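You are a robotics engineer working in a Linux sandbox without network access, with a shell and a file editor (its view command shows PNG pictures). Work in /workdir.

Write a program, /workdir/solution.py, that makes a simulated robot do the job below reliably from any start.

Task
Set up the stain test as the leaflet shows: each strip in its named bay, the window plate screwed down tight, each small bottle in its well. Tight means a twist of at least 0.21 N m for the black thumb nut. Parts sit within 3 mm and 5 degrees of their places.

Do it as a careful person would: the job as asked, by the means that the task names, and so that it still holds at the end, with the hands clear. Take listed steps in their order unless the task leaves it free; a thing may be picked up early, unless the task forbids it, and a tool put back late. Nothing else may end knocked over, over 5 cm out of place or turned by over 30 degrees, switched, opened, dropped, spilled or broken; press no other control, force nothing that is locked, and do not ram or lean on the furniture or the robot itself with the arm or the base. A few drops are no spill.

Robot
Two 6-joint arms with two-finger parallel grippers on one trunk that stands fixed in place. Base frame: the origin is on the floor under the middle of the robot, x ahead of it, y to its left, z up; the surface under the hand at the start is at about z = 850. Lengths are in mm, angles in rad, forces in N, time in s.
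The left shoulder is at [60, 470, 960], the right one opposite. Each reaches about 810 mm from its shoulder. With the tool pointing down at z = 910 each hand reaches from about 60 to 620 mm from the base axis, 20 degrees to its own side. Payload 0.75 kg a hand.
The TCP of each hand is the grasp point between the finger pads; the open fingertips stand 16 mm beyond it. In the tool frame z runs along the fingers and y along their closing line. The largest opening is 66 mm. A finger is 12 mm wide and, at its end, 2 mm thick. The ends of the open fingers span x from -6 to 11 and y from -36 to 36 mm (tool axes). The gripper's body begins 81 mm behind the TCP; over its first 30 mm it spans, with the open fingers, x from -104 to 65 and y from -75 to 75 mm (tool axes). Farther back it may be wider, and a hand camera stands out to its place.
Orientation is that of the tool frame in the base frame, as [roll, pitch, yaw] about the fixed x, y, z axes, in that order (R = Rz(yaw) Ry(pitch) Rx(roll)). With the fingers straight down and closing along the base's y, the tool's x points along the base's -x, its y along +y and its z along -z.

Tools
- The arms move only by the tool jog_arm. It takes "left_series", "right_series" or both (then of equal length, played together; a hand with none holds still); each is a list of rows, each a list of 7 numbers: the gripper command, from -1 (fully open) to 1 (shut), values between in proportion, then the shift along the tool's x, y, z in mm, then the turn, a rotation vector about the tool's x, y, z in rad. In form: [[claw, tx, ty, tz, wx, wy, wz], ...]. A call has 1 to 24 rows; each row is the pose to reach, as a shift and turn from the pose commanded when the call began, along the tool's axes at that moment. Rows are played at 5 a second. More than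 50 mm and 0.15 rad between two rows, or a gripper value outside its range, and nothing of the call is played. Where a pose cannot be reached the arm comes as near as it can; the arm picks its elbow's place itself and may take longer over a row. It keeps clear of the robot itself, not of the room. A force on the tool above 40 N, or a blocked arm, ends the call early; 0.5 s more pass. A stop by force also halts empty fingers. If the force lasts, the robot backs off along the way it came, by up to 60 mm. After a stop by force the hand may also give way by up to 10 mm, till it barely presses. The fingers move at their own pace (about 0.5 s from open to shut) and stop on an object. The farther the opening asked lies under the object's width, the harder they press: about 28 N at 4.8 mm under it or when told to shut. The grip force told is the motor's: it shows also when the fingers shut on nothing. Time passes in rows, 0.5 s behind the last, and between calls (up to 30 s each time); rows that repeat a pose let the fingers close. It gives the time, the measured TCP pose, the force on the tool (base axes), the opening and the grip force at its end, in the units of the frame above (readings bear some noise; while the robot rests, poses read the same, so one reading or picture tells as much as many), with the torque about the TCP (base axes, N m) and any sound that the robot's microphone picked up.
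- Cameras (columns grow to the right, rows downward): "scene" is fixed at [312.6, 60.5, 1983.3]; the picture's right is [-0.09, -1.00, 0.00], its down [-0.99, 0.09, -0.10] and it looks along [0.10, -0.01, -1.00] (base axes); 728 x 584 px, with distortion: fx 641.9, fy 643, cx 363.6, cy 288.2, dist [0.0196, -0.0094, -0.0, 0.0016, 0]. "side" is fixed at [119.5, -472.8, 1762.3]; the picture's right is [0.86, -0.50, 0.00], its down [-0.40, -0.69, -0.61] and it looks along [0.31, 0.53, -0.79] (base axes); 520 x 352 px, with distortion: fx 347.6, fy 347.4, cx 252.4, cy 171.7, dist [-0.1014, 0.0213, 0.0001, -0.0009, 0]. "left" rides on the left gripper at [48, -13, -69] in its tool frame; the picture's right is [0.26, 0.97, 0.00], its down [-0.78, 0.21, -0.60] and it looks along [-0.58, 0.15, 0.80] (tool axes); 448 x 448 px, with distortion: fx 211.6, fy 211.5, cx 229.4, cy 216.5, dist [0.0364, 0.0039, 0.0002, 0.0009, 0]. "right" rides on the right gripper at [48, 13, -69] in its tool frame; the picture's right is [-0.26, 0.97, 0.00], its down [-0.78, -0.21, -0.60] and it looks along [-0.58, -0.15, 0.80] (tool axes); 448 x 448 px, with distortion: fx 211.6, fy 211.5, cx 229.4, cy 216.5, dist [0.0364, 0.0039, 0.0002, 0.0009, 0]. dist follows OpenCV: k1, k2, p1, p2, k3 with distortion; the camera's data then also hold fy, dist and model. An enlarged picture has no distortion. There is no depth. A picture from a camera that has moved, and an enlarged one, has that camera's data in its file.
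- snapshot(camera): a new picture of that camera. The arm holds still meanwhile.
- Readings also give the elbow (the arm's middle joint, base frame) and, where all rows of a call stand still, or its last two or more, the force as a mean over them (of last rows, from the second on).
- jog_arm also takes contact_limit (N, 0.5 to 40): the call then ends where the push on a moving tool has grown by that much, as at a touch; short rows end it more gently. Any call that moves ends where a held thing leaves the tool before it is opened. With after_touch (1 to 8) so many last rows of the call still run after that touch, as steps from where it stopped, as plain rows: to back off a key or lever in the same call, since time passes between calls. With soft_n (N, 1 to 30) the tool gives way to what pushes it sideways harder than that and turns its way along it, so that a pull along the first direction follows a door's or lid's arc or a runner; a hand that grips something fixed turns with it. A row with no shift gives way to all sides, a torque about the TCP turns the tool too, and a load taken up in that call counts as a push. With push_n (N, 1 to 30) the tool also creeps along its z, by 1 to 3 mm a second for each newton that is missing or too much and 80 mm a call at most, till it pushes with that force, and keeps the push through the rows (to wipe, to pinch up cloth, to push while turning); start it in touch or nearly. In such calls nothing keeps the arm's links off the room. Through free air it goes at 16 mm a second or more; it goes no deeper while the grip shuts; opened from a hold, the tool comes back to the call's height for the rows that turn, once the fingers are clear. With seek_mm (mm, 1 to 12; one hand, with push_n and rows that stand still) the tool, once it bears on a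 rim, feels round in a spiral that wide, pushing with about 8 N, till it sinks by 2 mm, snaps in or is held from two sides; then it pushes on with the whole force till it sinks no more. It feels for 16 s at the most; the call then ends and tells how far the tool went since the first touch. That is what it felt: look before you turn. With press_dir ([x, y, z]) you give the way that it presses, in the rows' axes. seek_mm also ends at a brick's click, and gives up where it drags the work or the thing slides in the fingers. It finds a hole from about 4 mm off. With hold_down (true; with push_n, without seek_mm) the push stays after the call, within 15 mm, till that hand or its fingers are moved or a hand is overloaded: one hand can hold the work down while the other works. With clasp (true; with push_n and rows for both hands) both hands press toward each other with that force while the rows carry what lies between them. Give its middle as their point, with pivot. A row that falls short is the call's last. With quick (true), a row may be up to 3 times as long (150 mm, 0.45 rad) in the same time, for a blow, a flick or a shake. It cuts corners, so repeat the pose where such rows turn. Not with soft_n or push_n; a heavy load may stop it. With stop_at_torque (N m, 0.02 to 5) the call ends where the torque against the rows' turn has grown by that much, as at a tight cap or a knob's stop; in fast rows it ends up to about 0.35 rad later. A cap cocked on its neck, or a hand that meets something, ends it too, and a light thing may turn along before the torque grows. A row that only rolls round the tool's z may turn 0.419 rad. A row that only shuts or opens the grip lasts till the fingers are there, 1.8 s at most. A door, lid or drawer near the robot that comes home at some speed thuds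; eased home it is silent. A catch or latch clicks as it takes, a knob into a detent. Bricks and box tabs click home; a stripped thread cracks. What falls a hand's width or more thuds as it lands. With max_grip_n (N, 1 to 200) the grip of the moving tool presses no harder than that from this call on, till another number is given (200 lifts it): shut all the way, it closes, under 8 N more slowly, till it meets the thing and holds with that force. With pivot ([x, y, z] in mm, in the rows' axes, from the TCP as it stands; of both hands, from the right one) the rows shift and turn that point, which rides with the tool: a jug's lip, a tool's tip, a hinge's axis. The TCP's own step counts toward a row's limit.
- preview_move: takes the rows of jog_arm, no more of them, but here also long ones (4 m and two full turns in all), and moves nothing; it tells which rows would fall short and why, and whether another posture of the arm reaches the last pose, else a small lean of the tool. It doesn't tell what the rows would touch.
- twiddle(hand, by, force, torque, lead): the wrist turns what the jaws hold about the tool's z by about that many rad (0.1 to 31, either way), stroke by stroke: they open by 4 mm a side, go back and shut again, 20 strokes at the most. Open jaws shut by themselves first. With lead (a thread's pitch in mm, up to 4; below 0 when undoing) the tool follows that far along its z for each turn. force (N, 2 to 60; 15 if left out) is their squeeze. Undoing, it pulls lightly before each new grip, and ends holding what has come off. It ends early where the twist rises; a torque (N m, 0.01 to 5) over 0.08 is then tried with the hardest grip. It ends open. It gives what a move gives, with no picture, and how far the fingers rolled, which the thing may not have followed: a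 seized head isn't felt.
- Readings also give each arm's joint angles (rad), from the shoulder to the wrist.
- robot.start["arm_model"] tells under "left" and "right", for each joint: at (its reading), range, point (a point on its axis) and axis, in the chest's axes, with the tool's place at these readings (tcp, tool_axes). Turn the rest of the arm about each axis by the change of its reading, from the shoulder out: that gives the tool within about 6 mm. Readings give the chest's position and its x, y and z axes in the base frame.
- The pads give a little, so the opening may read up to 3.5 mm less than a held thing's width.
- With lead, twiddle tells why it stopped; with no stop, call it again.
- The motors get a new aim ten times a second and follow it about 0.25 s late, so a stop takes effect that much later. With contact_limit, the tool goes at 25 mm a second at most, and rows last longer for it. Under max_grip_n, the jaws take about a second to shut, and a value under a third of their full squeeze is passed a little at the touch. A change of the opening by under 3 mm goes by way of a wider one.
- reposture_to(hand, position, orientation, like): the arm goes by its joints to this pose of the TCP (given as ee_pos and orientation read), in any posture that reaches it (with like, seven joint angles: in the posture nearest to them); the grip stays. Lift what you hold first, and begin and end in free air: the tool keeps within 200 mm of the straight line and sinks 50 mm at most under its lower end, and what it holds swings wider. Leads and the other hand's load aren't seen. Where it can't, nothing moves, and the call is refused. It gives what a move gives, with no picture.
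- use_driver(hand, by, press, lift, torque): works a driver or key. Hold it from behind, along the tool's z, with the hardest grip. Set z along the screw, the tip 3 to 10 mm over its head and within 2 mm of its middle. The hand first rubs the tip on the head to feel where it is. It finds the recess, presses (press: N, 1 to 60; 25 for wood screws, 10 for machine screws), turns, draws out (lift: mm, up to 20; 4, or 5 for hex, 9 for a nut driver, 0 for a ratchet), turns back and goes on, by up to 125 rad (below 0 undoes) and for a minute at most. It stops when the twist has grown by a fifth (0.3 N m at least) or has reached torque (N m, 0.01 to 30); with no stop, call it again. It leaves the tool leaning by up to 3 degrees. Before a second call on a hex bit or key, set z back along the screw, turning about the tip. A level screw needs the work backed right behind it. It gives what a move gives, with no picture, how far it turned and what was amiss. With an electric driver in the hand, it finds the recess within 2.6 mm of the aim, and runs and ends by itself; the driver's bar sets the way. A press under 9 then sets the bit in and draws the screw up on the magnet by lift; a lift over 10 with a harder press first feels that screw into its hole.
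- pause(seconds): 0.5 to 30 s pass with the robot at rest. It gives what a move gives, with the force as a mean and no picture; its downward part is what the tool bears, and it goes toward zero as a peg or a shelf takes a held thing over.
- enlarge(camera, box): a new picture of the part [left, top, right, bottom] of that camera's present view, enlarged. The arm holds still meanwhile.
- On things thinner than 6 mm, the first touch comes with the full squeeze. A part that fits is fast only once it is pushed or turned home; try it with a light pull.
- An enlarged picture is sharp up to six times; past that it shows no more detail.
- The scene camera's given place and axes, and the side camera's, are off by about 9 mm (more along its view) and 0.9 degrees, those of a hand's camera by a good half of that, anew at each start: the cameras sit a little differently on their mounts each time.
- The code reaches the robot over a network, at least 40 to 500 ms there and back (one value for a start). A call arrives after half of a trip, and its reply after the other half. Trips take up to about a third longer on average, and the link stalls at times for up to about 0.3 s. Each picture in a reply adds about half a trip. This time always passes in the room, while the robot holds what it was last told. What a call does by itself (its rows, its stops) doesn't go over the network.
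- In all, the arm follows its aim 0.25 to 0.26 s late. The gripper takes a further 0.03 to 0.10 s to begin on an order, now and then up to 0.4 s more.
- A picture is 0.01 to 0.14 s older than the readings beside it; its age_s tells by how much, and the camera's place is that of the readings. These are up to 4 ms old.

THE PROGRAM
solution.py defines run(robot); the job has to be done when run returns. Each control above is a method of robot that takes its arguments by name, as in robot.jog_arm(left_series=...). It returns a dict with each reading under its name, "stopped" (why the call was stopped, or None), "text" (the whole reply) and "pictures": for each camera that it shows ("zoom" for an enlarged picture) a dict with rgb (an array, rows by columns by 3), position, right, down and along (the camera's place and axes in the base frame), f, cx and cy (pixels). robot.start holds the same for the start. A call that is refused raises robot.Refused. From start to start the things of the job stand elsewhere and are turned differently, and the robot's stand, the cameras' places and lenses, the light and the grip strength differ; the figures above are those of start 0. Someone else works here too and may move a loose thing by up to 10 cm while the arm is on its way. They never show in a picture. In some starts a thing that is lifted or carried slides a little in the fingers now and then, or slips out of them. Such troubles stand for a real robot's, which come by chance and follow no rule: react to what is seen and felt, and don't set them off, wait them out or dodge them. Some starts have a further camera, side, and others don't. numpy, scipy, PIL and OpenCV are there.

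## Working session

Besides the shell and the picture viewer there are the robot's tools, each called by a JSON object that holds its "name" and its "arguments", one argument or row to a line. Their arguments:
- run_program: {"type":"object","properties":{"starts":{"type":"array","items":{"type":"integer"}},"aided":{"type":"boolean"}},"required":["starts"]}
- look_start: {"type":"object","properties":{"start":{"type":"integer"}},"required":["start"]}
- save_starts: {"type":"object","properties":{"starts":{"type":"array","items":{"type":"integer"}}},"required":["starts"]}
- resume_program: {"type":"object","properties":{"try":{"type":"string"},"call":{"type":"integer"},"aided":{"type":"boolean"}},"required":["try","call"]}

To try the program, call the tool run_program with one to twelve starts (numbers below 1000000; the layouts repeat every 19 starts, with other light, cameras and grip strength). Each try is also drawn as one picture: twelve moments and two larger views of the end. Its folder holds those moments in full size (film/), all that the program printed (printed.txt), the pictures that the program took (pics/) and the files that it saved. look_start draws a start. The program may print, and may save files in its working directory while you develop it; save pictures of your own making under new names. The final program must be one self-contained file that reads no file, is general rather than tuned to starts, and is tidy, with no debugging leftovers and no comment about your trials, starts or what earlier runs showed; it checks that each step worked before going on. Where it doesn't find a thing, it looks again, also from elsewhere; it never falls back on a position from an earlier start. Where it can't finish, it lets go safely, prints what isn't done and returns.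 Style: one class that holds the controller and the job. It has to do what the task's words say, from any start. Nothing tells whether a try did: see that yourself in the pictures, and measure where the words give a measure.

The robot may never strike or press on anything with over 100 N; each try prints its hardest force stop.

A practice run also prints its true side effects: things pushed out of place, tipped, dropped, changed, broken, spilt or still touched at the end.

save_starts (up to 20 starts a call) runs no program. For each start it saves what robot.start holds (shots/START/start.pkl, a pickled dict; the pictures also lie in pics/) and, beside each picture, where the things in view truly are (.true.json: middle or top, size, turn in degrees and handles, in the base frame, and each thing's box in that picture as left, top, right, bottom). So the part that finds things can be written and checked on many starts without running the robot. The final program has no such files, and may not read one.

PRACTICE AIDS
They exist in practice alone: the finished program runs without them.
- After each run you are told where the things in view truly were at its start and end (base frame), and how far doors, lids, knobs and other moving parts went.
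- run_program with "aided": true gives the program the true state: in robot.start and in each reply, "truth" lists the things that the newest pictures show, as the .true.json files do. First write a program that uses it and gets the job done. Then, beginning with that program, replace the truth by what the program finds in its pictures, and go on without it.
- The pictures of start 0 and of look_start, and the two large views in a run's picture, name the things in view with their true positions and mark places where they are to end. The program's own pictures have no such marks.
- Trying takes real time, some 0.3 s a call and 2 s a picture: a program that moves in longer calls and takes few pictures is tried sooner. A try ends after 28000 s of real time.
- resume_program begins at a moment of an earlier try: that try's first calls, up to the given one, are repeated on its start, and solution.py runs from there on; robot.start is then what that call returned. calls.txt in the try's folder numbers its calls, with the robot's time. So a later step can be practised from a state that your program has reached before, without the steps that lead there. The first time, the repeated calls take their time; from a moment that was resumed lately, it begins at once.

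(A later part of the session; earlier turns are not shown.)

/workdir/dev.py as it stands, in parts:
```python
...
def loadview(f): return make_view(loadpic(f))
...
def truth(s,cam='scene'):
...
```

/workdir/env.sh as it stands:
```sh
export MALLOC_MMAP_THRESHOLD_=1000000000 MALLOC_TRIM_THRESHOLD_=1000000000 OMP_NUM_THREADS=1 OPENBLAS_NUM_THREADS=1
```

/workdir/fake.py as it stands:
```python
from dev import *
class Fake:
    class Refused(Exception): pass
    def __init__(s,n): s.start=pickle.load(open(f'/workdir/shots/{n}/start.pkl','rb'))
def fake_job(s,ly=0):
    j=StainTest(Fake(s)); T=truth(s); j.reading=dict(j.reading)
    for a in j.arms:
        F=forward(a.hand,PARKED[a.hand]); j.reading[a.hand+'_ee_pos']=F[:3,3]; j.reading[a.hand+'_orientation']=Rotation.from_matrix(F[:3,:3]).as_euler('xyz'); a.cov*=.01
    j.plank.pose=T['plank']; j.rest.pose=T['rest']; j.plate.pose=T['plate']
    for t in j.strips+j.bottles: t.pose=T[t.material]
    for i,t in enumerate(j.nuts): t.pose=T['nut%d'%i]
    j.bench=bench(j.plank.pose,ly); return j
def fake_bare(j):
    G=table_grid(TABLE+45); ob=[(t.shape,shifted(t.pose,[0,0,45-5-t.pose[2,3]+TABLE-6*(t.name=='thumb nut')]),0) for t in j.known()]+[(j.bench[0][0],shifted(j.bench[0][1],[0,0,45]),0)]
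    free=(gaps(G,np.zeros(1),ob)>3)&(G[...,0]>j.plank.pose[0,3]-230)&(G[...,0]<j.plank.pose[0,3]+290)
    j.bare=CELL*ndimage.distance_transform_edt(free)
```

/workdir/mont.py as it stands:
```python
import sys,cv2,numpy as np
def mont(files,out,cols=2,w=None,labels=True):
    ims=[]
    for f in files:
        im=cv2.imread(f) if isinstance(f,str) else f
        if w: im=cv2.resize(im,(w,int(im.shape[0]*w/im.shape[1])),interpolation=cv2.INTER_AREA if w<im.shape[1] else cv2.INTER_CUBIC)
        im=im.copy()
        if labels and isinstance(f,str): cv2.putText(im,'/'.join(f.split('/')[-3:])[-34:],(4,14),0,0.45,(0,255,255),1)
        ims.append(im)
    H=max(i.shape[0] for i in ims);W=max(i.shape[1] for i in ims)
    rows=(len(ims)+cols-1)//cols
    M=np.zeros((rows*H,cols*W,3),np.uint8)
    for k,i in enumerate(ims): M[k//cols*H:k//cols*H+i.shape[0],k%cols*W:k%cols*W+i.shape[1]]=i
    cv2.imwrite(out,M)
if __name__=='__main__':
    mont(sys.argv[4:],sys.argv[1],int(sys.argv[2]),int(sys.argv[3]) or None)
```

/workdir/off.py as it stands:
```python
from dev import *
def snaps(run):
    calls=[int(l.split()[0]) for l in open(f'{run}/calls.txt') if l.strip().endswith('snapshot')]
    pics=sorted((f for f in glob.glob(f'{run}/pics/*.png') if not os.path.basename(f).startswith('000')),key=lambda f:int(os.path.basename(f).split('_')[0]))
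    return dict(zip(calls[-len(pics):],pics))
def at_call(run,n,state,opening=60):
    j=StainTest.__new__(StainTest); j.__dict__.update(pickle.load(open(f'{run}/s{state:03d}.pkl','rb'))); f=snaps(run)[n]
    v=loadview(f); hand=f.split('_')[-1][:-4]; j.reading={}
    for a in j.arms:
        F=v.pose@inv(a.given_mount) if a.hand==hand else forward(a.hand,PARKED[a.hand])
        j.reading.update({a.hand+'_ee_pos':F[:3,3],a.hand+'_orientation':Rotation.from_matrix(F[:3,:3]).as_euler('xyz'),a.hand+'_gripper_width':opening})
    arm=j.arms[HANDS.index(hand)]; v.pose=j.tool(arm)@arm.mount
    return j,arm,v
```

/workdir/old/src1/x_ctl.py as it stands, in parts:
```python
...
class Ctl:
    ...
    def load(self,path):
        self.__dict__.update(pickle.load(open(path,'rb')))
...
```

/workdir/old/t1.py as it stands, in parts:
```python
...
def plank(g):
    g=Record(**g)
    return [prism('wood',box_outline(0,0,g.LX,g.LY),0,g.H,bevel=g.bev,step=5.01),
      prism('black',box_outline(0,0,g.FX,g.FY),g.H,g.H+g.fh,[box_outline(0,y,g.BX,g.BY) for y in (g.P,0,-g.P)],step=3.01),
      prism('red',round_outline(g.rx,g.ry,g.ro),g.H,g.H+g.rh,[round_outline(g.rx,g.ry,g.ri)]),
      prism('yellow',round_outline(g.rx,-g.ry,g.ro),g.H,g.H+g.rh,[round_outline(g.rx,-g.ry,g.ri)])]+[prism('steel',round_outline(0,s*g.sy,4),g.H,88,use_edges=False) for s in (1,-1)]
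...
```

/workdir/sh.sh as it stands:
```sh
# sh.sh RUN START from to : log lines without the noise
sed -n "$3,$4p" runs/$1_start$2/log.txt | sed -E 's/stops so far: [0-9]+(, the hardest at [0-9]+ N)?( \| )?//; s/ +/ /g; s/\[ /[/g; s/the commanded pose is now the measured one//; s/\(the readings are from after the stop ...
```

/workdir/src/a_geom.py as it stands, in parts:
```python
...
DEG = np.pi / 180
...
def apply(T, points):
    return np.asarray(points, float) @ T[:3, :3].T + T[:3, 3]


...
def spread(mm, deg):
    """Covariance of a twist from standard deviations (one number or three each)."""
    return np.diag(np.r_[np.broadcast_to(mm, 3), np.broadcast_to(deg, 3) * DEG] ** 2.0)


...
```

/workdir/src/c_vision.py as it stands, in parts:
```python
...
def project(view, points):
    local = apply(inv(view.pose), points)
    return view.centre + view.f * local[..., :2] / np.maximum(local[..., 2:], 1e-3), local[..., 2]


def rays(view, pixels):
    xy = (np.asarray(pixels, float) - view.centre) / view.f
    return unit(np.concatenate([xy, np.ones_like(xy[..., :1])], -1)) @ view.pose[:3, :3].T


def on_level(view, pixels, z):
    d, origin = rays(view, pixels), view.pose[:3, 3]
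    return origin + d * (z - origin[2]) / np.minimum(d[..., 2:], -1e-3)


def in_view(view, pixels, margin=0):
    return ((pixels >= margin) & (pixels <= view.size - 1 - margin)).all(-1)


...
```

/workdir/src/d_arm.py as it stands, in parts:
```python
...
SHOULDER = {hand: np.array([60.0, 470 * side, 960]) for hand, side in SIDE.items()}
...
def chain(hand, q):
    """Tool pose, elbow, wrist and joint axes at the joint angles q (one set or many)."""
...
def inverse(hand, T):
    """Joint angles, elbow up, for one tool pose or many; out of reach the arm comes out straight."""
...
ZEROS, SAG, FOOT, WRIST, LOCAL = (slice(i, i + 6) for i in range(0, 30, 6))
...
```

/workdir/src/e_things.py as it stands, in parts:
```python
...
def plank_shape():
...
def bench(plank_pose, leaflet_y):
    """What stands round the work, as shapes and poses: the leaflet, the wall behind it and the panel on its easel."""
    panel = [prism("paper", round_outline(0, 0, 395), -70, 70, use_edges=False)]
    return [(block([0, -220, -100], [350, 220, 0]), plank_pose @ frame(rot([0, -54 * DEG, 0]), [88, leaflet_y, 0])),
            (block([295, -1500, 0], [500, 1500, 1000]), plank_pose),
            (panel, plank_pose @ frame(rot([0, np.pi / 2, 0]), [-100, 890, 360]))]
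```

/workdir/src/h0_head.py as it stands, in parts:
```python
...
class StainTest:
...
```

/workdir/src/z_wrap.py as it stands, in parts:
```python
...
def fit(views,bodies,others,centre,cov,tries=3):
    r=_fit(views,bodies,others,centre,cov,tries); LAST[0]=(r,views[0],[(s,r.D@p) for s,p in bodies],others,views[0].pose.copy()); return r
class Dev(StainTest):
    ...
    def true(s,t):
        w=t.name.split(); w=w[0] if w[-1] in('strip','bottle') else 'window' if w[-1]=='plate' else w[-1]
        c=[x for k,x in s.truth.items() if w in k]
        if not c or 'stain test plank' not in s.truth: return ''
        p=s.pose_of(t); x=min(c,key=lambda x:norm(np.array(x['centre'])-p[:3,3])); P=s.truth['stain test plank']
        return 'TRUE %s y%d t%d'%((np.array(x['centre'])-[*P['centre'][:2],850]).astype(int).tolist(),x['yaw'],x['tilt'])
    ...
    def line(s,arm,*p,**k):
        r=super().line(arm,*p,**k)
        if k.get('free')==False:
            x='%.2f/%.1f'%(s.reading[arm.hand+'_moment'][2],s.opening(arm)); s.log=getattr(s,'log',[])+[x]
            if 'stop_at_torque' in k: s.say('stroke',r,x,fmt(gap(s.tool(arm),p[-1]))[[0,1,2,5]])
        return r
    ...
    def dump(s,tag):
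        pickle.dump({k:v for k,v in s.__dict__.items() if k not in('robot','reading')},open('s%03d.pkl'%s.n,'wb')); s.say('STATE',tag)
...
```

View /workdir/runs/023_start0/film.png

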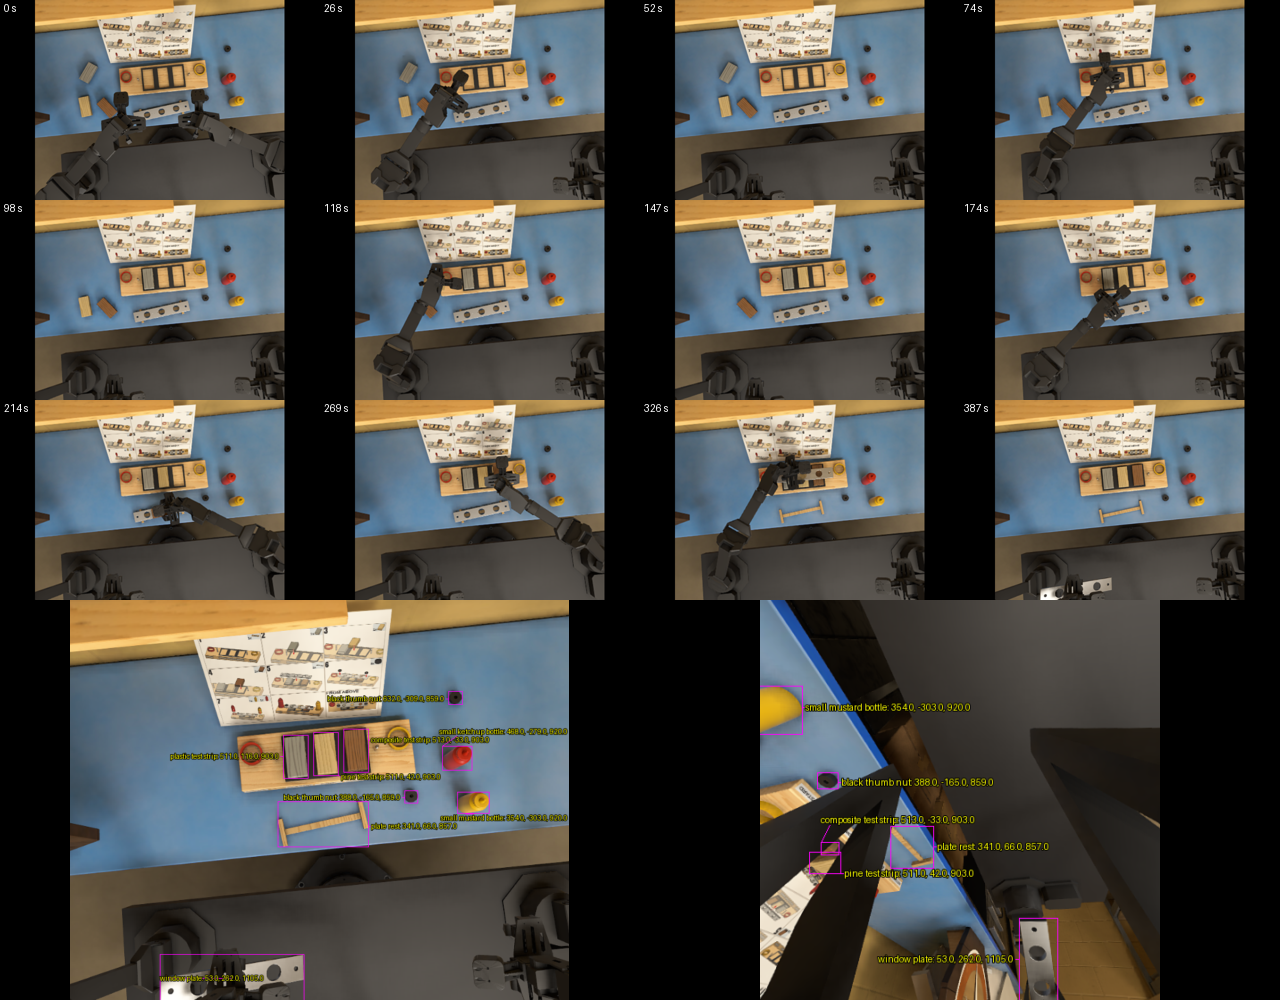

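```bash
cd /workdir && sh sh.sh 023 0 176 206; echo; sh sh.sh 023 11 84 112; echo;  sh sh.sh 023 15 440 500 | grep -v settle
```

```text
#208 t315 settle 2 [-0.2 0. -2.3 0.1 0.5 0.3] bias [-1 -25 1 -7 -2 -2]
#209 t317 settle 1 [0.7 -0.3 1.3 -0.2 0.1 -0.2] bias [-1 -25 -1 -12 2 4]
#210 t317 see window [0.2 0.6 -0.7 -0. 0. 0. ] sh0.92 n150 
#211 t318 grip 0 49.7 28.0
#214 t320 load [0.1 -0.4 0.2 -0.3 -0.1 -0. ] sh0.90 n138 
#214 t320 PLAN window plate left n1 c7.9 lean 34 off -0 to [523.2 23.8 920. ] 0.0s
#215 t324 swing left 1 miss [1 -3 -5 2 1 0]
#217 t326 settle 2 [0.1 -0.3 5.6 -0.3 -0.5 0.2] bias [0 -34 0 -13 -4 1]
#218 t326 see plank [0. 0. 0. 0. 0. 0.] sh0.00 n0 FAIL
#218 t326 see plank [0. 0. 0. 0. 0. 0.] sh0.00 n0 FAIL
Trying again: the plank is not where it was.
#222 t331 PLAN window plate left n1 c8.0 lean 34 off -0 to [523.2 23.8 920. ] 0.0s
#223 t333 swing left 1 miss [-1 -10 2 1 -2 0]
#224 t334 settle 1 [1.5 -0.2 -1.2 -0.1 0. -0.3] bias [1 -28 -12 -9 -2 5]
#225 t334 see plank [0. 0. 0. 0. 0. 0.] sh0.00 n0 FAIL
#225 t334 see plank [0. 0. 0. 0. 0. 0.] sh0.00 n0 FAIL
Trying again: the plank is not where it was.

#93 t160 PLAN composite strip right n1 c3.4 lean 35 off -13 to [458.9 -85.1 890. ] 0.1s
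#94 t164 swing right 2 miss [4 15 -9 -17 7 8]
#96 t166 settle 2 [-0.4 1.4 -1.3 -0.9 -0.2 -0.1] bias [3 -28 -7 -8 3 7]
#97 t166 see plank [-0.2 -0.4 -0.7 -0.3 0.2 0.1] sh0.91 n110 
#97 t166 load [-0.7 -0. 0.7 0. 0.7 0. ] sh0.77 n64 
#99 t169 settle 2 [0.4 -0.2 1.1 0.4 0.1 -0. ] bias [0 -27 -10 -6 -3 3]
#103 t177 see plank [0.9 0.5 -0. 0.1 -0. 0.1] sh0.98 n58 
#103 t177 load [-1.7 0. 0.5 0. -0.5 0.1] sh0.89 n60 
#103 t177 MISFIT composi 1.1 0.2 TRUE [0, -75, 53] y-90 t0
#104 t179 | stopped in row 1 (right hand): the force on the tool passed its limit at 40 N ; 
Trying again: the right arm was stopped: stopped in row 1 (right hand): the force on the tool passed its limit at 40 N ; .
#109 t188 swing right 1 miss [-3 26 8 7 -3 -2]
#110 t188 STATE survey
#111 t188 STATE survey
#111 t188 PLAN composite strip right n1 c3.1 lean 10 off -14 to [459.2 -84.9 890. ] 0.4s
#112 t195 swing right 1 miss [-1 2 2 5 -1 1]
#113 t195 see composi [5.4 0. 1.2 0.1 -0.3 -0.3] sh0.92 n69 
#115 t198 settle 2 [0.5 0.5 0.8 0.2 0. -0.3] bias [-1 -24 -5 -5 1 0]
#116 t199 settle 1 [-0. 0. -0.3 0.1 0.1 -0.2] bias [-1 -24 -5 -4 1 2]
#117 t199 see composi [-2.1 0.1 -1.3 0. 0.1 0.1] sh0.87 n88 

#590 t1106 PLAN ketchup bottle right n2 c11.4 lean 15 off 0 to [317. -6. 850.] 16.9s
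#592 t1130 swing right 1 miss [10 -6 19 -21 -16 19]
#593 t1130 see ketchup [-0.1 0.5 1.3 -0.4 0.1 -0. ] sh0.99 n56 
#597 t1134 see ketchup [-0.7 -0.3 2.1 -0.1 -0.3 -0. ] sh0.93 n84 
#598 t1136 grip 0 43.9 29.2
#601 t1139 load [-0.9 -0.3 -15. -0.2 0.5 0. ] sh0.66 n50 
#601 t1139 PLAN ketchup bottle right n2 c10.7 lean 15 off 2 to [317. -6. 850.] 16.2s
#602 t1161 swing right 3 miss [-6 10 -18 24 8 -17]
#605 t1163 load [0.4 0.7 -4.7 -3.8 2.3 -0.1] sh0.56 n39 FAIL
#605 t1163 see plank [-2.1 1.4 -0.2 0.1 0.1 -0.2] sh0.87 n73 
#606 t1165 | stopped in row 5 (right hand): the force on the tool passed its limit at 43 N ; 
Trying again: the right arm was stopped: stopped in row 5 (right hand): the force on the tool passed its limit at 43 N ; .
#609 t1169 grip 45.3 45.6 0.4
#613 t1182 swing right 4 miss [-2 -17 0 -7 -6 -5]
#614 t1182 search ketchup (array([316.7, -3.8, 898. ]), 59, 5) sh1.00
#614 t1182 STATE survey
#615 t1182 STATE survey
#615 t1182 PLAN ketchup bottle left n1 c2.3 lean 15 off 0 to [473.6 262.1 890. ] 0.6s
#616 t1188 swing left 1 miss [2 -59 85 -15 -36 3]
Trying again: the left arm did not get where it was sent.
#621 t1198 swing left 1 miss [-3 31 -11 6 3 -7]
#622 t1198 STATE survey
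#623 t1198 STATE survey
#623 t1198 PLAN ketchup bottle left n1 c2.3 lean 15 off 0 to [473.6 262.1 890. ] 0.6s
#624 t1204 swing left 1 miss [1 7 -15 0 3 2]
#625 t1204 see ketchup [2.1 -6.2 0. -0.1 0. 0. ] sh0.38 n32 FAIL
Trying again: the ketchup bottle is not where it was.
#630 t1214 swing left 1 miss [-3 25 -4 4 0 -12]
#631 t1214 STATE survey
#632 t1214 STATE survey
#632 t1214 PLAN ketchup bottle left n1 c2.3 lean 15 off 0 to [473.6 262.1 890. ] 0.6s
#633 t1221 swing left 1 miss [-1 0 -5 3 1 2]
#634 t1221 see ketchup [1.8 -5.5 0. -0.1 0.1 0. ] sh0.40 n33 FAIL
Trying again: the ketchup bottle is not where it was.
```

```bash
cd /workdir && rm -f v/a.png && ls runs/023_start15/d59* runs/023_start15/d60* runs/023_start15/d62* runs/023_start0/d21*; python mont.py v/a.png 3 430 runs/023_start15/d597_ketchup.jpg runs/023_start15/d601_load.jpg runs/023_start15/d605_load.jpg runs/023_start15/d625_ketchup.jpg runs/023_start0/d218_plank.jpg runs/023_start0/d162_plank.jpg
```

```text
runs/023_start0/d210_window.jpg
runs/023_start0/d214_load.jpg
runs/023_start0/d218_plank.jpg
runs/023_start15/d593_ketchup.jpg
runs/023_start15/d597_ketchup.jpg
runs/023_start15/d601_load.jpg
runs/023_start15/d605_load.jpg
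runs/023_start15/d605_plank.jpg
runs/023_start15/d625_ketchup.jpg
```

View /workdir/v/a.png

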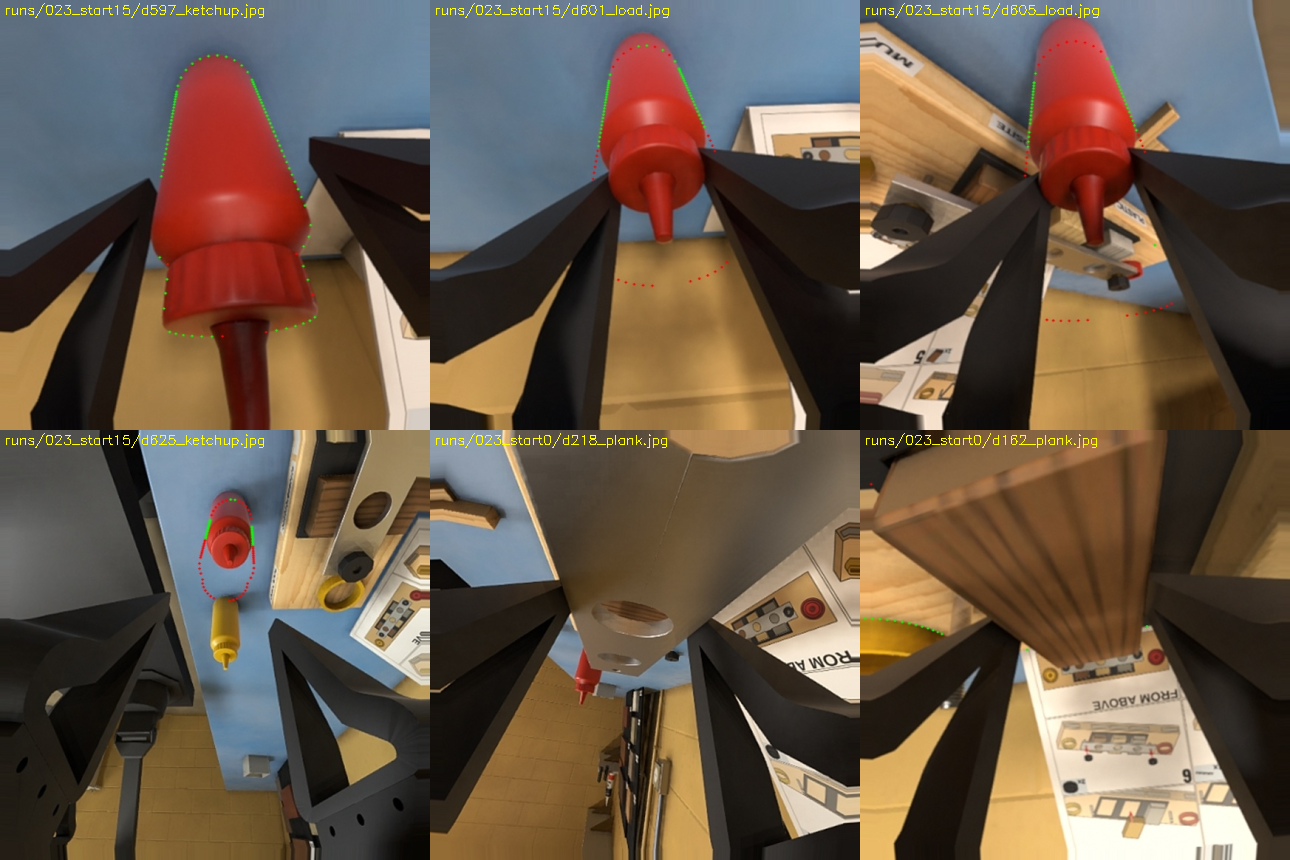

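```bash
cd /workdir
cat > solution.py <<'EOF'
import numpy as np
def run(robot):
    def show(r):
        for h in ('left','right'):
            if r[h+'_ee_pos'][0]>300: print(h,r[h+'_ee_pos'],r[h+'_orientation'],r[h+'_force'],r[h+'_moment'],r[h+'_gripper_width'],r[h+'_joint angles'])
        print([l[:200] for l in r['text'].split('\n') if not l.startswith(('left_','right_','chest','time','taken','truth'))])
    r=robot.start; show(r); h='left' if r['left_ee_pos'][0]>300 else 'right'
    for g in (1,1-120/66):
        print(robot.preview_move(**{h+'_series':[[g,0,0,0,0,0,0]]*2})['text'][:300])
    show(robot.jog_arm(**{h+'_series':[[1,0,0,0,0,0,0]]*2}))
    show(robot.jog_arm(**{h+'_series':[[1-120/66,0,0,0,0,0,0]]*2}))
    show(robot.jog_arm(**{h+'_series':[[1-120/66,0,0,0,0,0,0]]*2}))
EOF
```

```text
(no output)
```

{"name": "resume_program", "arguments": {
  "try": "023_start6",
  "call": 43
}}

```text
start 6: the program ran to its end; ended at 87 s after 5 calls; force stops 0; side effects: stain rack is still touched; picture: runs/024_start6/film.png
truly, at the start (base frame, mm): plastic test strip middle [591.0, 345.0, 862.0], turned -48.0 degrees; pine test strip middle [397.0, 354.0, 862.0], turned -55.0 degrees; composite test strip middle [335.0, 209.0, 862.0], turned 11.0 degrees; window plate middle [300.0, -127.0, 868.0], turned -85.0 degrees; small ketchup bottle middle [458.0, -433.0, 920.0], turned 2.0 degrees; small mustard bottle middle [338.0, -553.0, 920.0], turned 128.0 degrees; black thumb nut middle [316.0, -478.0, 859.0], turned 33.0 degrees; black thumb nut middle [547.0, -385.0, 859.0], turned -53.0 degrees; plate rest middle [300.0, -127.0, 857.0], turned -85.0 degrees; stain test plank middle [460.0, -60.0, 894.0], turned -90.0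 degrees; stain test leaflet middle [668.0, -105.0, 983.0], turned -93.0 degrees
truly, at the end (base frame, mm): plastic test strip middle [460.0, 15.0, 903.0], turned -90.0 degrees; pine test strip middle [397.0, 354.0, 862.0], turned -55.0 degrees; composite test strip middle [335.0, 209.0, 862.0], turned 11.0 degrees; window plate middle [300.0, -127.0, 868.0], turned -85.0 degrees; small ketchup bottle middle [458.0, -433.0, 920.0], turned 2.0 degrees; small mustard bottle middle [338.0, -553.0, 920.0], turned 128.0 degrees; black thumb nut middle [316.0, -478.0, 859.0], turned 33.0 degrees; black thumb nut middle [547.0, -385.0, 859.0], turned -53.0 degrees; stain test plank middle [460.0, -60.0, 894.0], turned -90.0 degrees; plate rest middle [300.0, -127.0, 857.0], turned -85.0 degrees; stain test leaflet middle [668.0, -105.0, 983.0], turned -93.0 degrees; trim offcut carton middle [540.0, -10.0, 495.0], turned -87.0 degrees
left [459.1, 12.5, 920.0] [3.127, 0.527, 3.1] [5.3, -4.6, 16.6] [0.18, 0.07, -0.02] 49.2 [0.991, 0.754, 0.0, 0.969, -0.475, 1.15, 1.089]
[]
every row is in reach
every row is in reach
left [459.1, 12.5, 920.0] [3.127, 0.527, 3.1] [5.0, -3.9, 15.8] [0.23, 0.1, 0.0] 49.2 [0.991, 0.754, 0.0, 0.969, -0.475, 1.15, 1.091]
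["left joints allow a turn about the tool's z of: [4.014, -1.92]"]
left [457.5, 11.7, 917.0] [3.124, 0.522, 3.094] [-4.4, 9.0, 10.8] [0.05, -0.22, -0.22] 60.5 [0.993, 0.757, 0.0, 0.972, -0.471, 1.148, 1.089]
["left joints allow a turn about the tool's z of: [4.014, -1.92]"]
left [457.5, 11.7, 917.0] [3.124, 0.522, 3.094] [-4.8, 9.5, 10.5] [0.0, -0.19, -0.22] 60.0 [0.993, 0.757, 0.0, 0.97, -0.471, 1.15, 1.089]
["left joints allow a turn about the tool's z of: [4.014, -1.92]"]
```

```bash
cd /workdir && ls runs | tail -3 && cat ed.py && sh sh.sh 023 5 90 122 | grep -v settle | cut -c1-170
```

```text
023_start7
023_start8
024_start6
def sub(p,*pairs):
    s=open('src/'+p).read()
    for a,b in zip(pairs[::2],pairs[1::2]):
        assert s.count(a)==1,(p,s.count(a),a)
        s=s.replace(a,b)
    open('src/'+p,'w').write(s)
def cut(p,a,b,new):
    s=open('src/'+p).read(); i=s.index(a); j=s.index(b,i) if b else len(s); open('src/'+p,'w').write(s[:i]+new+s[j:])
#105 t208 MISFIT pine st 0.4 0.2 TRUE [0, 0, 53] y-90 t0
#105 t208 SEAT pine strip True [-0.4 0.2 -0.4 0.2 -0.6 -0.1] sh0.97 n87
#106 t214 swing right 1 miss [-73 49 -68 28 29 -29]
#107 t214 STATE survey
#107 t214 PLAN composite strip left n2 c15.8 lean 20 off -0 to [276.6 -47.2 872. ] 1.0s
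#109 t223 | the left upper arm leant on something, up to 14 N
#109 t223 swing left 2 miss [9 7 -5 -3 -1 3]
#110 t223 see composi [1.5 1.4 -0.2 0.1 -0.1 0. ] sh0.91 n99 
#111 t225 | the left upper arm leant on something, up to 14 N
#112 t227 | the left upper arm leant on something, up to 15 N
#113 t228 | the left upper arm leant on something, up to 15 N
#114 t230 | the left upper arm leant on something, up to 21 N | stopped in row 5 (left hand): the arm was blocked (upper arm on something outside); 
Trying again: the left arm was stopped: stopped in row 5 (left hand): the arm was blocked (upper arm on something outside); .
#116 t233 | the left upper arm leant on something, up to 10 N | 
#117 t234 | the left upper arm leant on something, up to 12 N | 
#118 t236 | the left upper arm leant on something, up to 12 N | 
#119 t241 | the left upper arm leant on something, up to 12 N | 
#120 t244 swing left 2 miss [-32 21 3 1 3 -1]
#121 t244 STATE survey
#122 t244 STATE survey
#122 t244 PLAN composite strip left n2 c15.8 lean 20 off -0 to [276.6 -47.2 872. ] 1.3s
#124 t254 swing left 2 miss [-26 -14 11 -2 -1 0]
#125 t254 see composi [1.5 0.7 0.2 -0. -0. -0.1] sh0.99 n74 
#126 t256 | the left upper arm leant on something, up to 11 N | 
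#127 t258 | the left upper arm leant on something, up to 7 N | 
```

```bash
cd /workdir && . ./env.sh && ls runs/023_start5/film | tr '\n' ' ' && cat > t5.py <<'EOF'
from off import *
j=StainTest.__new__(StainTest); j.__dict__.update(pickle.load(open('runs/023_start5/s107.pkl','rb')))
S=snaps('runs/023_start5'); v=loadview(S[110]); a=j.arms[0]; F=v.pose@inv(a.given_mount); q=inverse('left',F); c=chain('left',q)
print(q,c.elbow,c.wrist,F[:3,3],j.plank.pose[:3,3],a.errors[FOOT][:3])
ims=[]
for f in (S[107],'runs/023_start5/pics/000_side.png'):
    if not os.path.exists(f): continue
    w=loadview(f); im=w.rgb[...,::-1].copy()
    P=np.array([SHOULDER['left'],c.elbow,c.wrist,F[:3,3]]); cv2.polylines(im,[project(w,P)[0].astype(np.int32)],False,(0,255,0),1)
    sh,pose=j.bench[2]; px=project(w,apply(pose,sh[0].corners))[0]
    for p in px.astype(int): cv2.circle(im,tuple(p.tolist()),1,(0,0,255),-1)
    cv2.imwrite('v/t%d.png'%len(ims),im); ims.append('v/t%d.png'%len(ims))
print(ims)
for cam in('scene','side','left'):
  for t in json.load(open(f'shots/5/pics/000_{cam}.true.json'))['things']:
    if not any(w in t['name'] for w in('strip','bottle','nut','plate','plank','leaflet')): print(cam,t)
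EOF
python t5.py; rm -f v/a.png; python mont.py v/a.png 2 650 v/t0.png $(ls runs/023_start5/film/* | sed -n 3p)
```

```text
00_0s.png 01_55s.png 02_107s.png 03_200s.png 04_275s.png 05_398s.png 06_500s.png 07_618s.png 08_762s.png 09_1049s.png 10_1288s.png 11_1437s.png [-0.4   0.82  0.69  0.25  1.34 -1.11] [ 300.67  369.32 1119.82] [ 576.99  253.72 1136.62] [647.56 277.16 951.28] [451.18 -53.26 850.  ] [-12.75   2.78   1.59]
['v/t0.png', 'v/t1.png']
```

View /workdir/v/a.png

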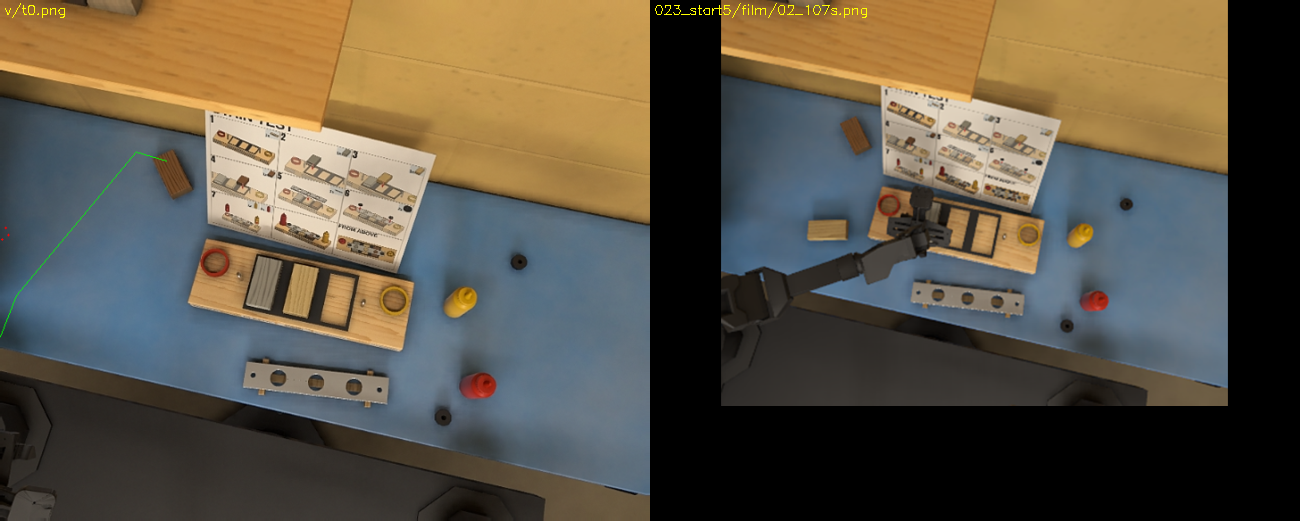

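```bash
cd /workdir && . ./env.sh && ls shots/*/pics/000_side.png | tr '\n' ' '; grep -ho '"name": "[^"]*"' shots/*/pics/*.true.json | sort | uniq -c | sort -rn | head -30; grep -h -o 'compass[^;]*;' -r runs/*/printed.txt 2>/dev/null | head -3; python - <<'EOF'
import json,glob
seen=set()
for f in sorted(glob.glob('/workdir/shots/*/pics/*.true.json')):
    for t in json.load(open(f))['things']:
        if not any(w in t['name'] for w in('strip','bottle','nut','plate','plank','leaflet')) and t['name'] not in seen: seen.add(t['name']); print(f,t)
EOF
rm -f v/a.png; python mont.py v/a.png 2 650 v/t1.png shots/0/pics/000_side.png shots/9/pics/000_scene.png shots/15/pics/000_scene.png
```

```text
shots/0/pics/000_side.png shots/1/pics/000_side.png shots/10/pics/000_side.png shots/11/pics/000_side.png shots/12/pics/000_side.png shots/13/pics/000_side.png shots/14/pics/000_side.png shots/15/pics/000_side.png shots/16/pics/000_side.png shots/17/pics/000_side.png shots/18/pics/000_side.png shots/2/pics/000_side.png shots/3/pics/000_side.png shots/4/pics/000_side.png shots/5/pics/000_side.png shots/6/pics/000_side.png shots/7/pics/000_side.png shots/8/pics/000_side.png shots/9/pics/000_side.png     152 "name": "black thumb nut"
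     76 "name": "window plate"
     76 "name": "stain test plank"
     76 "name": "small mustard bottle"
     76 "name": "small ketchup bottle"
     76 "name": "plate rest"
     76 "name": "plastic test strip"
     76 "name": "pine test strip"
     76 "name": "composite test strip"
     48 "name": "stain test leaflet"
```

View /workdir/v/a.png

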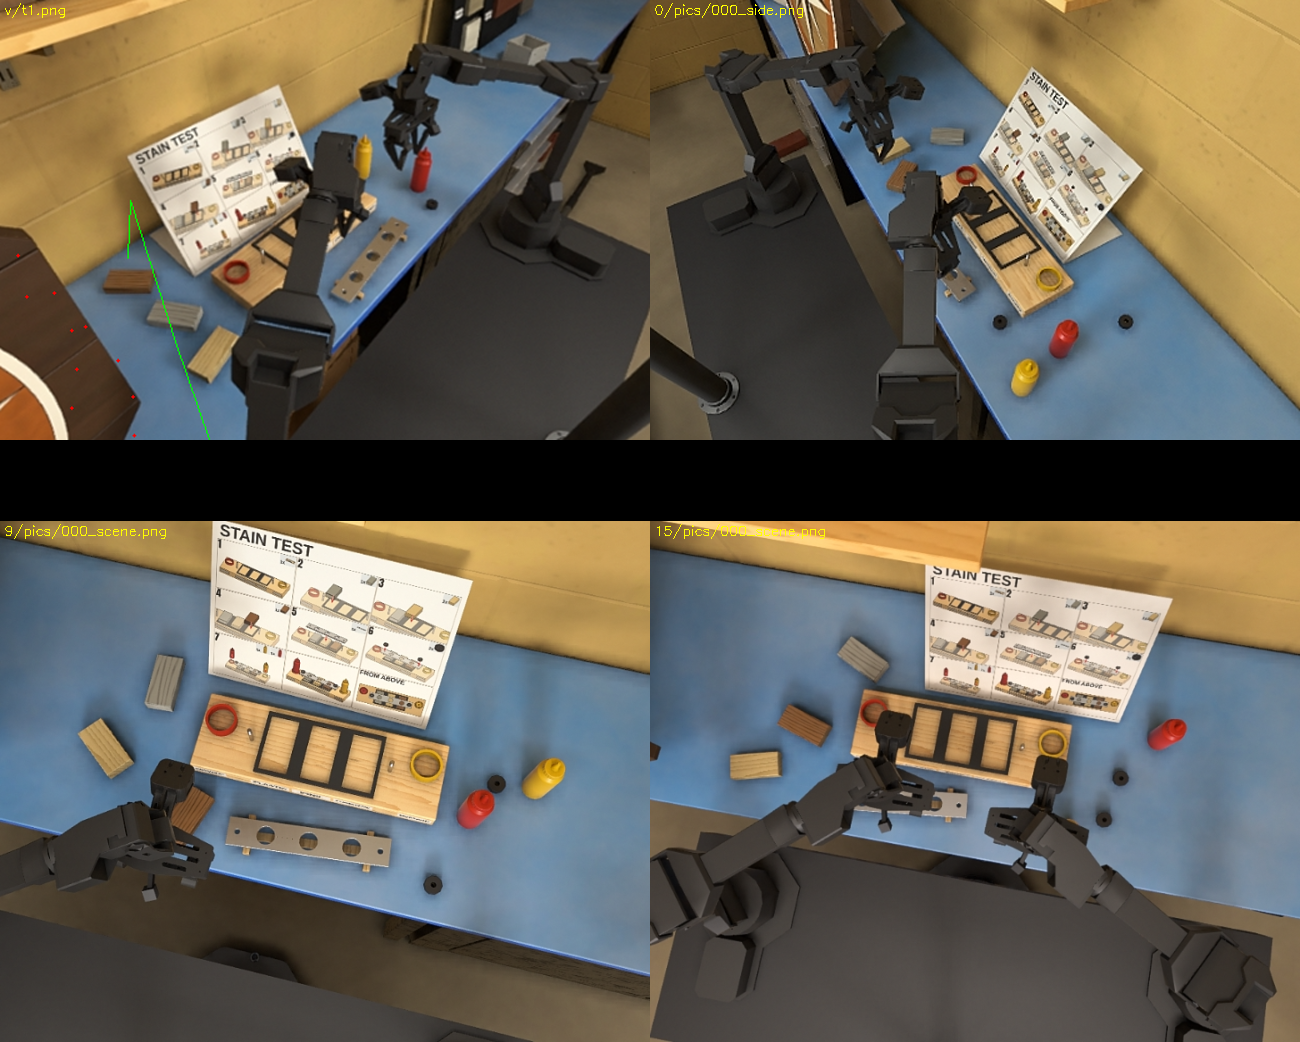

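```bash
cd /workdir && . ./env.sh && cat > t6.py <<'EOF'
from dev import *
out=[]
for s in range(19):
    v=loadview(f'shots/{s}/pics/000_side.png'); P=truth(s)['plank']
    px,d=project(v,apply(P,[[-100,560,360]])); print(s,v.pose[:3,3].astype(int),P[:2,3],px.astype(int),end=' | ')
    if in_view(v,px,-10)[0]: out.append(f'shots/{s}/pics/000_side.png')
print(); print(out); os.system('rm -f v/a.png; python mont.py v/a.png 3 430 '+' '.join(out[:12]))
EOF
python t6.py
```

```text
0 [ 119 -472 1762] [510.  40.] [[160   7]] | 1 [  94 -877 1511] [510. -60.] [[149   9]] | 2 [-227 -644 2015] [510. -60.] [[137  36]] | 3 [ -348 -1067  2114] [510.  40.] [[191  56]] | 4 [  54 -763 1632] [460. -60.] [[162  10]] | 5 [ -35  478 1655] [460. -60.] [[ 21 283]] | 6 [ 602 -791 1685] [460. -60.] [[312  -9]] | 7 [-211 -640 1945] [510.  40.] [[130  49]] | 8 [ -76 -961 1772] [460. -10.] [[203  18]] | 9 [ -75 -720 1767] [ 560. -110.] [[134  12]] | 10 [-164 -923 1811] [510. -60.] [[154  42]] | 11 [ 342 -736 1560] [460. -10.] [[252 -11]] | 12 [ 653 -648 1523] [460.  40.] [[341   8]] | 13 [ -20 -422 1803] [460.  40.] [[133  15]] | 14 [  86 -502 1723] [460. -10.] [[145  -9]] | 15 [ -72  929 1918] [460.  90.] [[129 253]] | 16 [ -364 -1002  2088] [510. -10.] [[164  70]] | 17 [ -52 -535 1670] [510. -10.] [[88 27]] | 18 [ -67 -649 2049] [510.  40.] [[175  -3]] | 
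['shots/0/pics/000_side.png', 'shots/1/pics/000_side.png', 'shots/2/pics/000_side.png', 'shots/3/pics/000_side.png', 'shots/4/pics/000_side.png', 'shots/5/pics/000_side.png', 'shots/6/pics/000_side.png', 'shots/7/pics/000_side.png', 'shots/8/pics/000_side.png', 'shots/9/pics/000_side.png', 'shots/10/pics/000_side.png', 'shots/12/pics/000_side.png', 'shots/13/pics/000_side.png', 'shots/14/pics/000_side.png', 'shots/15/pics/000_side.png', 'shots/16/pics/000_side.png', 'shots/17/pics/000_side.png', 'shots/18/pics/000_side.png']
```

View /workdir/v/a.png

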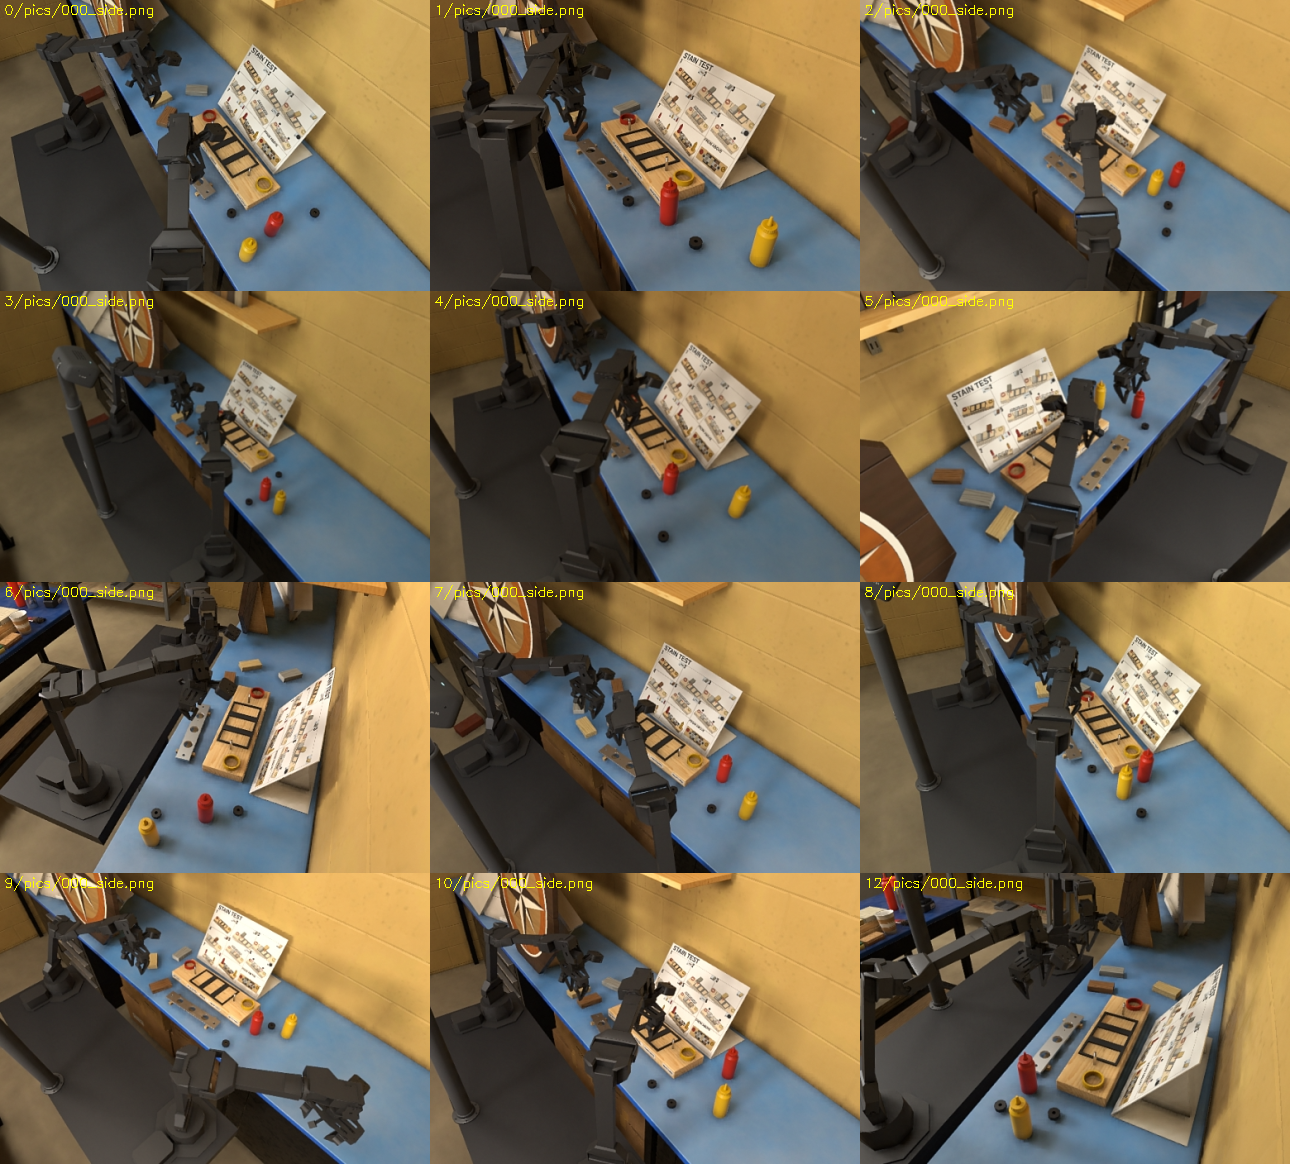

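```bash
cd /workdir && . ./env.sh && cat > t6.py <<'EOF'
from fake import *
import sys
V={}
for s in (5,15,3,16,2,7):
    v=loadview(f'shots/{s}/pics/000_side.png'); P=truth(s)['plank']
    r=fit([v],[(plank_shape(),P)],[],P[:3,3],spread(15,1.0)); 
    c=v.pose[:3,3]; D=r.D; v.pose=inv(D)@v.pose; V[s]=(v,P); print(s,r.share,r.twist[:3],r.twist[3:]/DEG)
pickle.dump(V,open('/tmp/V.pkl','wb'))
B={5:(0,150,200,350),15:(0,130,220,350),3:(90,0,230,140),16:(60,0,220,160),2:(20,0,180,160),7:(20,0,180,160)}
fs=[]
for s,(l,t,r,b) in B.items():
    im=V[s][0].rgb[t:b,l:r,::-1]; k=430/(r-l); im=cv2.resize((255*(im/255)**.6).astype(np.uint8),None,fx=k,fy=k,interpolation=cv2.INTER_CUBIC)
    for x in range(l//20*20+20,r,20): cv2.putText(im,str(x),(int((x-l)*k)-10,425),0,.35,(0,255,0)); cv2.line(im,(int((x-l+.5)*k),0),(int((x-l+.5)*k),410),(0,120,0),1)
    for y in range(t//20*20+20,b,20): cv2.putText(im,str(y),(0,int((y-t)*k)),0,.35,(0,255,0)); cv2.line(im,(25,int((y-t+.5)*k)),(430,int((y-t+.5)*k)),(0,120,0),1)
    cv2.imwrite(f'v/p{s}.png',im); fs.append(f'v/p{s}.png')
os.system('rm -f v/a.png; python mont.py v/a.png 3 430 '+' '.join(fs))
EOF
python t6.py
```

```text
5 0.5789706389640743 [ 6.79  4.82 -3.36] [ 0.12  0.06 -0.34]
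15 0.859846060391493 [ 1.72  1.22 -7.54] [ 0.35  0.12 -0.04]
3 0.7082007544741106 [ 12.98 -13.78  -7.09] [-0.49 -0.04  0.17]
16 0.7887218638887536 [ -9.07   3.36 -15.04] [-0.42 -0.08 -0.26]
2 0.6460956977888399 [-16.02  -1.13   0.95] [ 0.11 -0.04 -0.02]
7 0.7626831580481411 [ 8.7  -2.84  3.44] [ 0.08 -0.01 -0.06]
```

View /workdir/v/a.png

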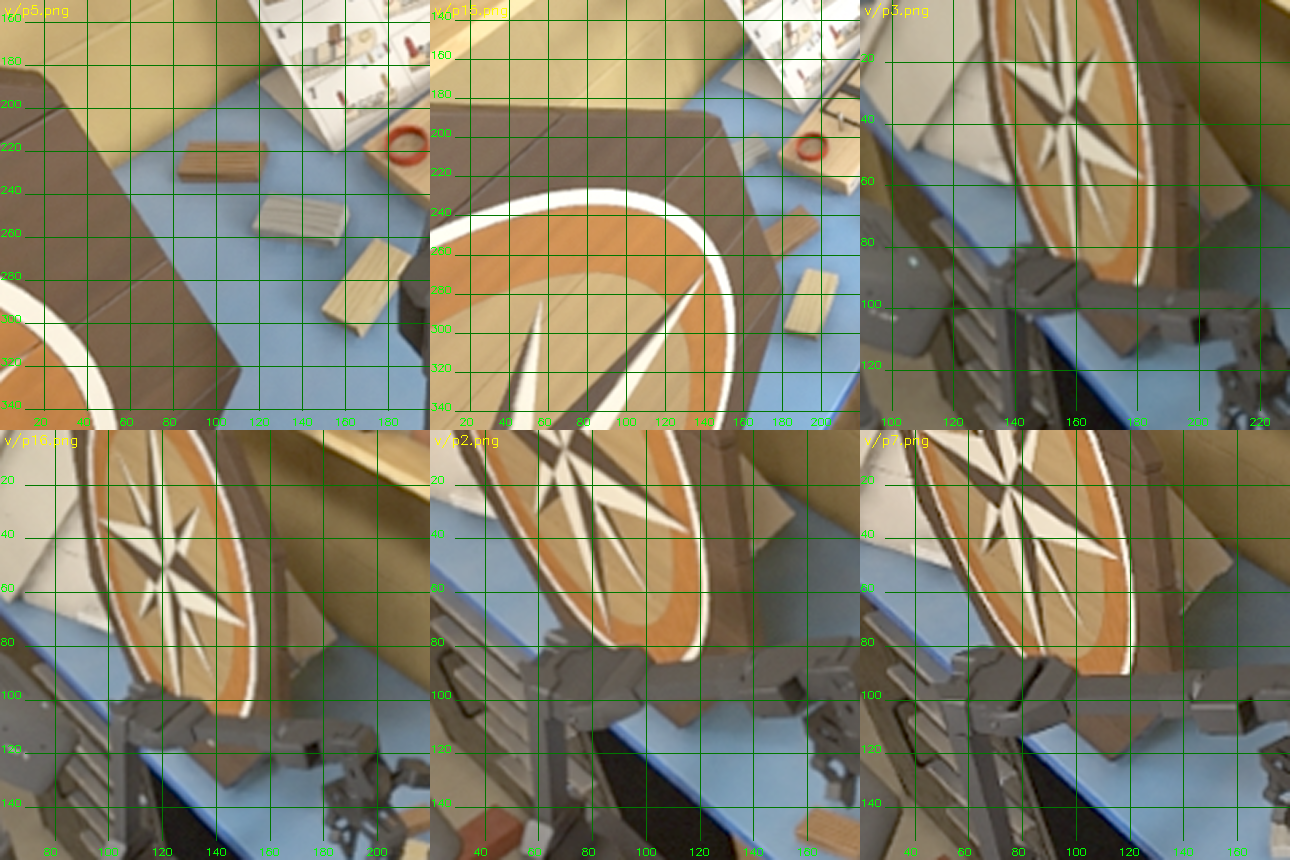

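```bash
cd /workdir && . ./env.sh && cat > t7.py <<'EOF'
from dev import *
V=pickle.load(open('/tmp/V.pkl','rb'))
def tri(obs):
    A=np.zeros((3,3)); b=np.zeros(3); R=[]
    for s,px in obs.items():
        v,P=V[s]; o=apply(inv(P),v.pose[:3,3]); d=rays(v,px)@P[:3,:3]; M=np.eye(3)-np.outer(d,d); A+=M; b+=M@o; R.append((M,o))
    x=np.linalg.solve(A,b); return x,[round(norm(M@(x-o))) for M,o in R]
print(tri({5:(20,183),15:(148,190),3:(189,34),16:(155,44),7:(123,14)}))
print(tri({5:(111,321),15:(180,279)}), tri({5:(111,321),15:(180,279),3:(193,96),16:(159,112)}))
print(tri({3:(175,115),16:(144,132),2:(113,110),7:(114,122)}))
for s,px in {3:(175,115),16:(144,132),2:(113,110),7:(114,122)}.items(): print(apply(inv(V[s][1]),on_level(V[s][0],px,850)))
for s,px in {3:(217,63),16:(184,76),2:(155,31),7:(158,49)}.items(): print('foot',apply(inv(V[s][1]),on_level(V[s][0],px,850)))
EOF
python t7.py
```

```text
(array([-141.21,  496.94,  519.81]), [10, 4, 9, 10, 8])
(array([-157.03,  495.72,  201.92]), [2, 2]) (array([-165.14,  500.74,  224.56]), [5, 6, 11, 9])
(array([-184.36,  681.53,   31.47]), [3, 4, 5, 4])
[-164.52  724.      0.  ]
[-163.09  732.36    0.  ]
[-174.09  719.19    0.  ]
[-169.54  715.43    0.  ]
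foot [ 300.08 1103.42    0.  ]
foot [ 296.93 1103.3     0.  ]
foot [ 280.22 1046.09    0.  ]
foot [ 291.06 1075.69   -0.  ]
```

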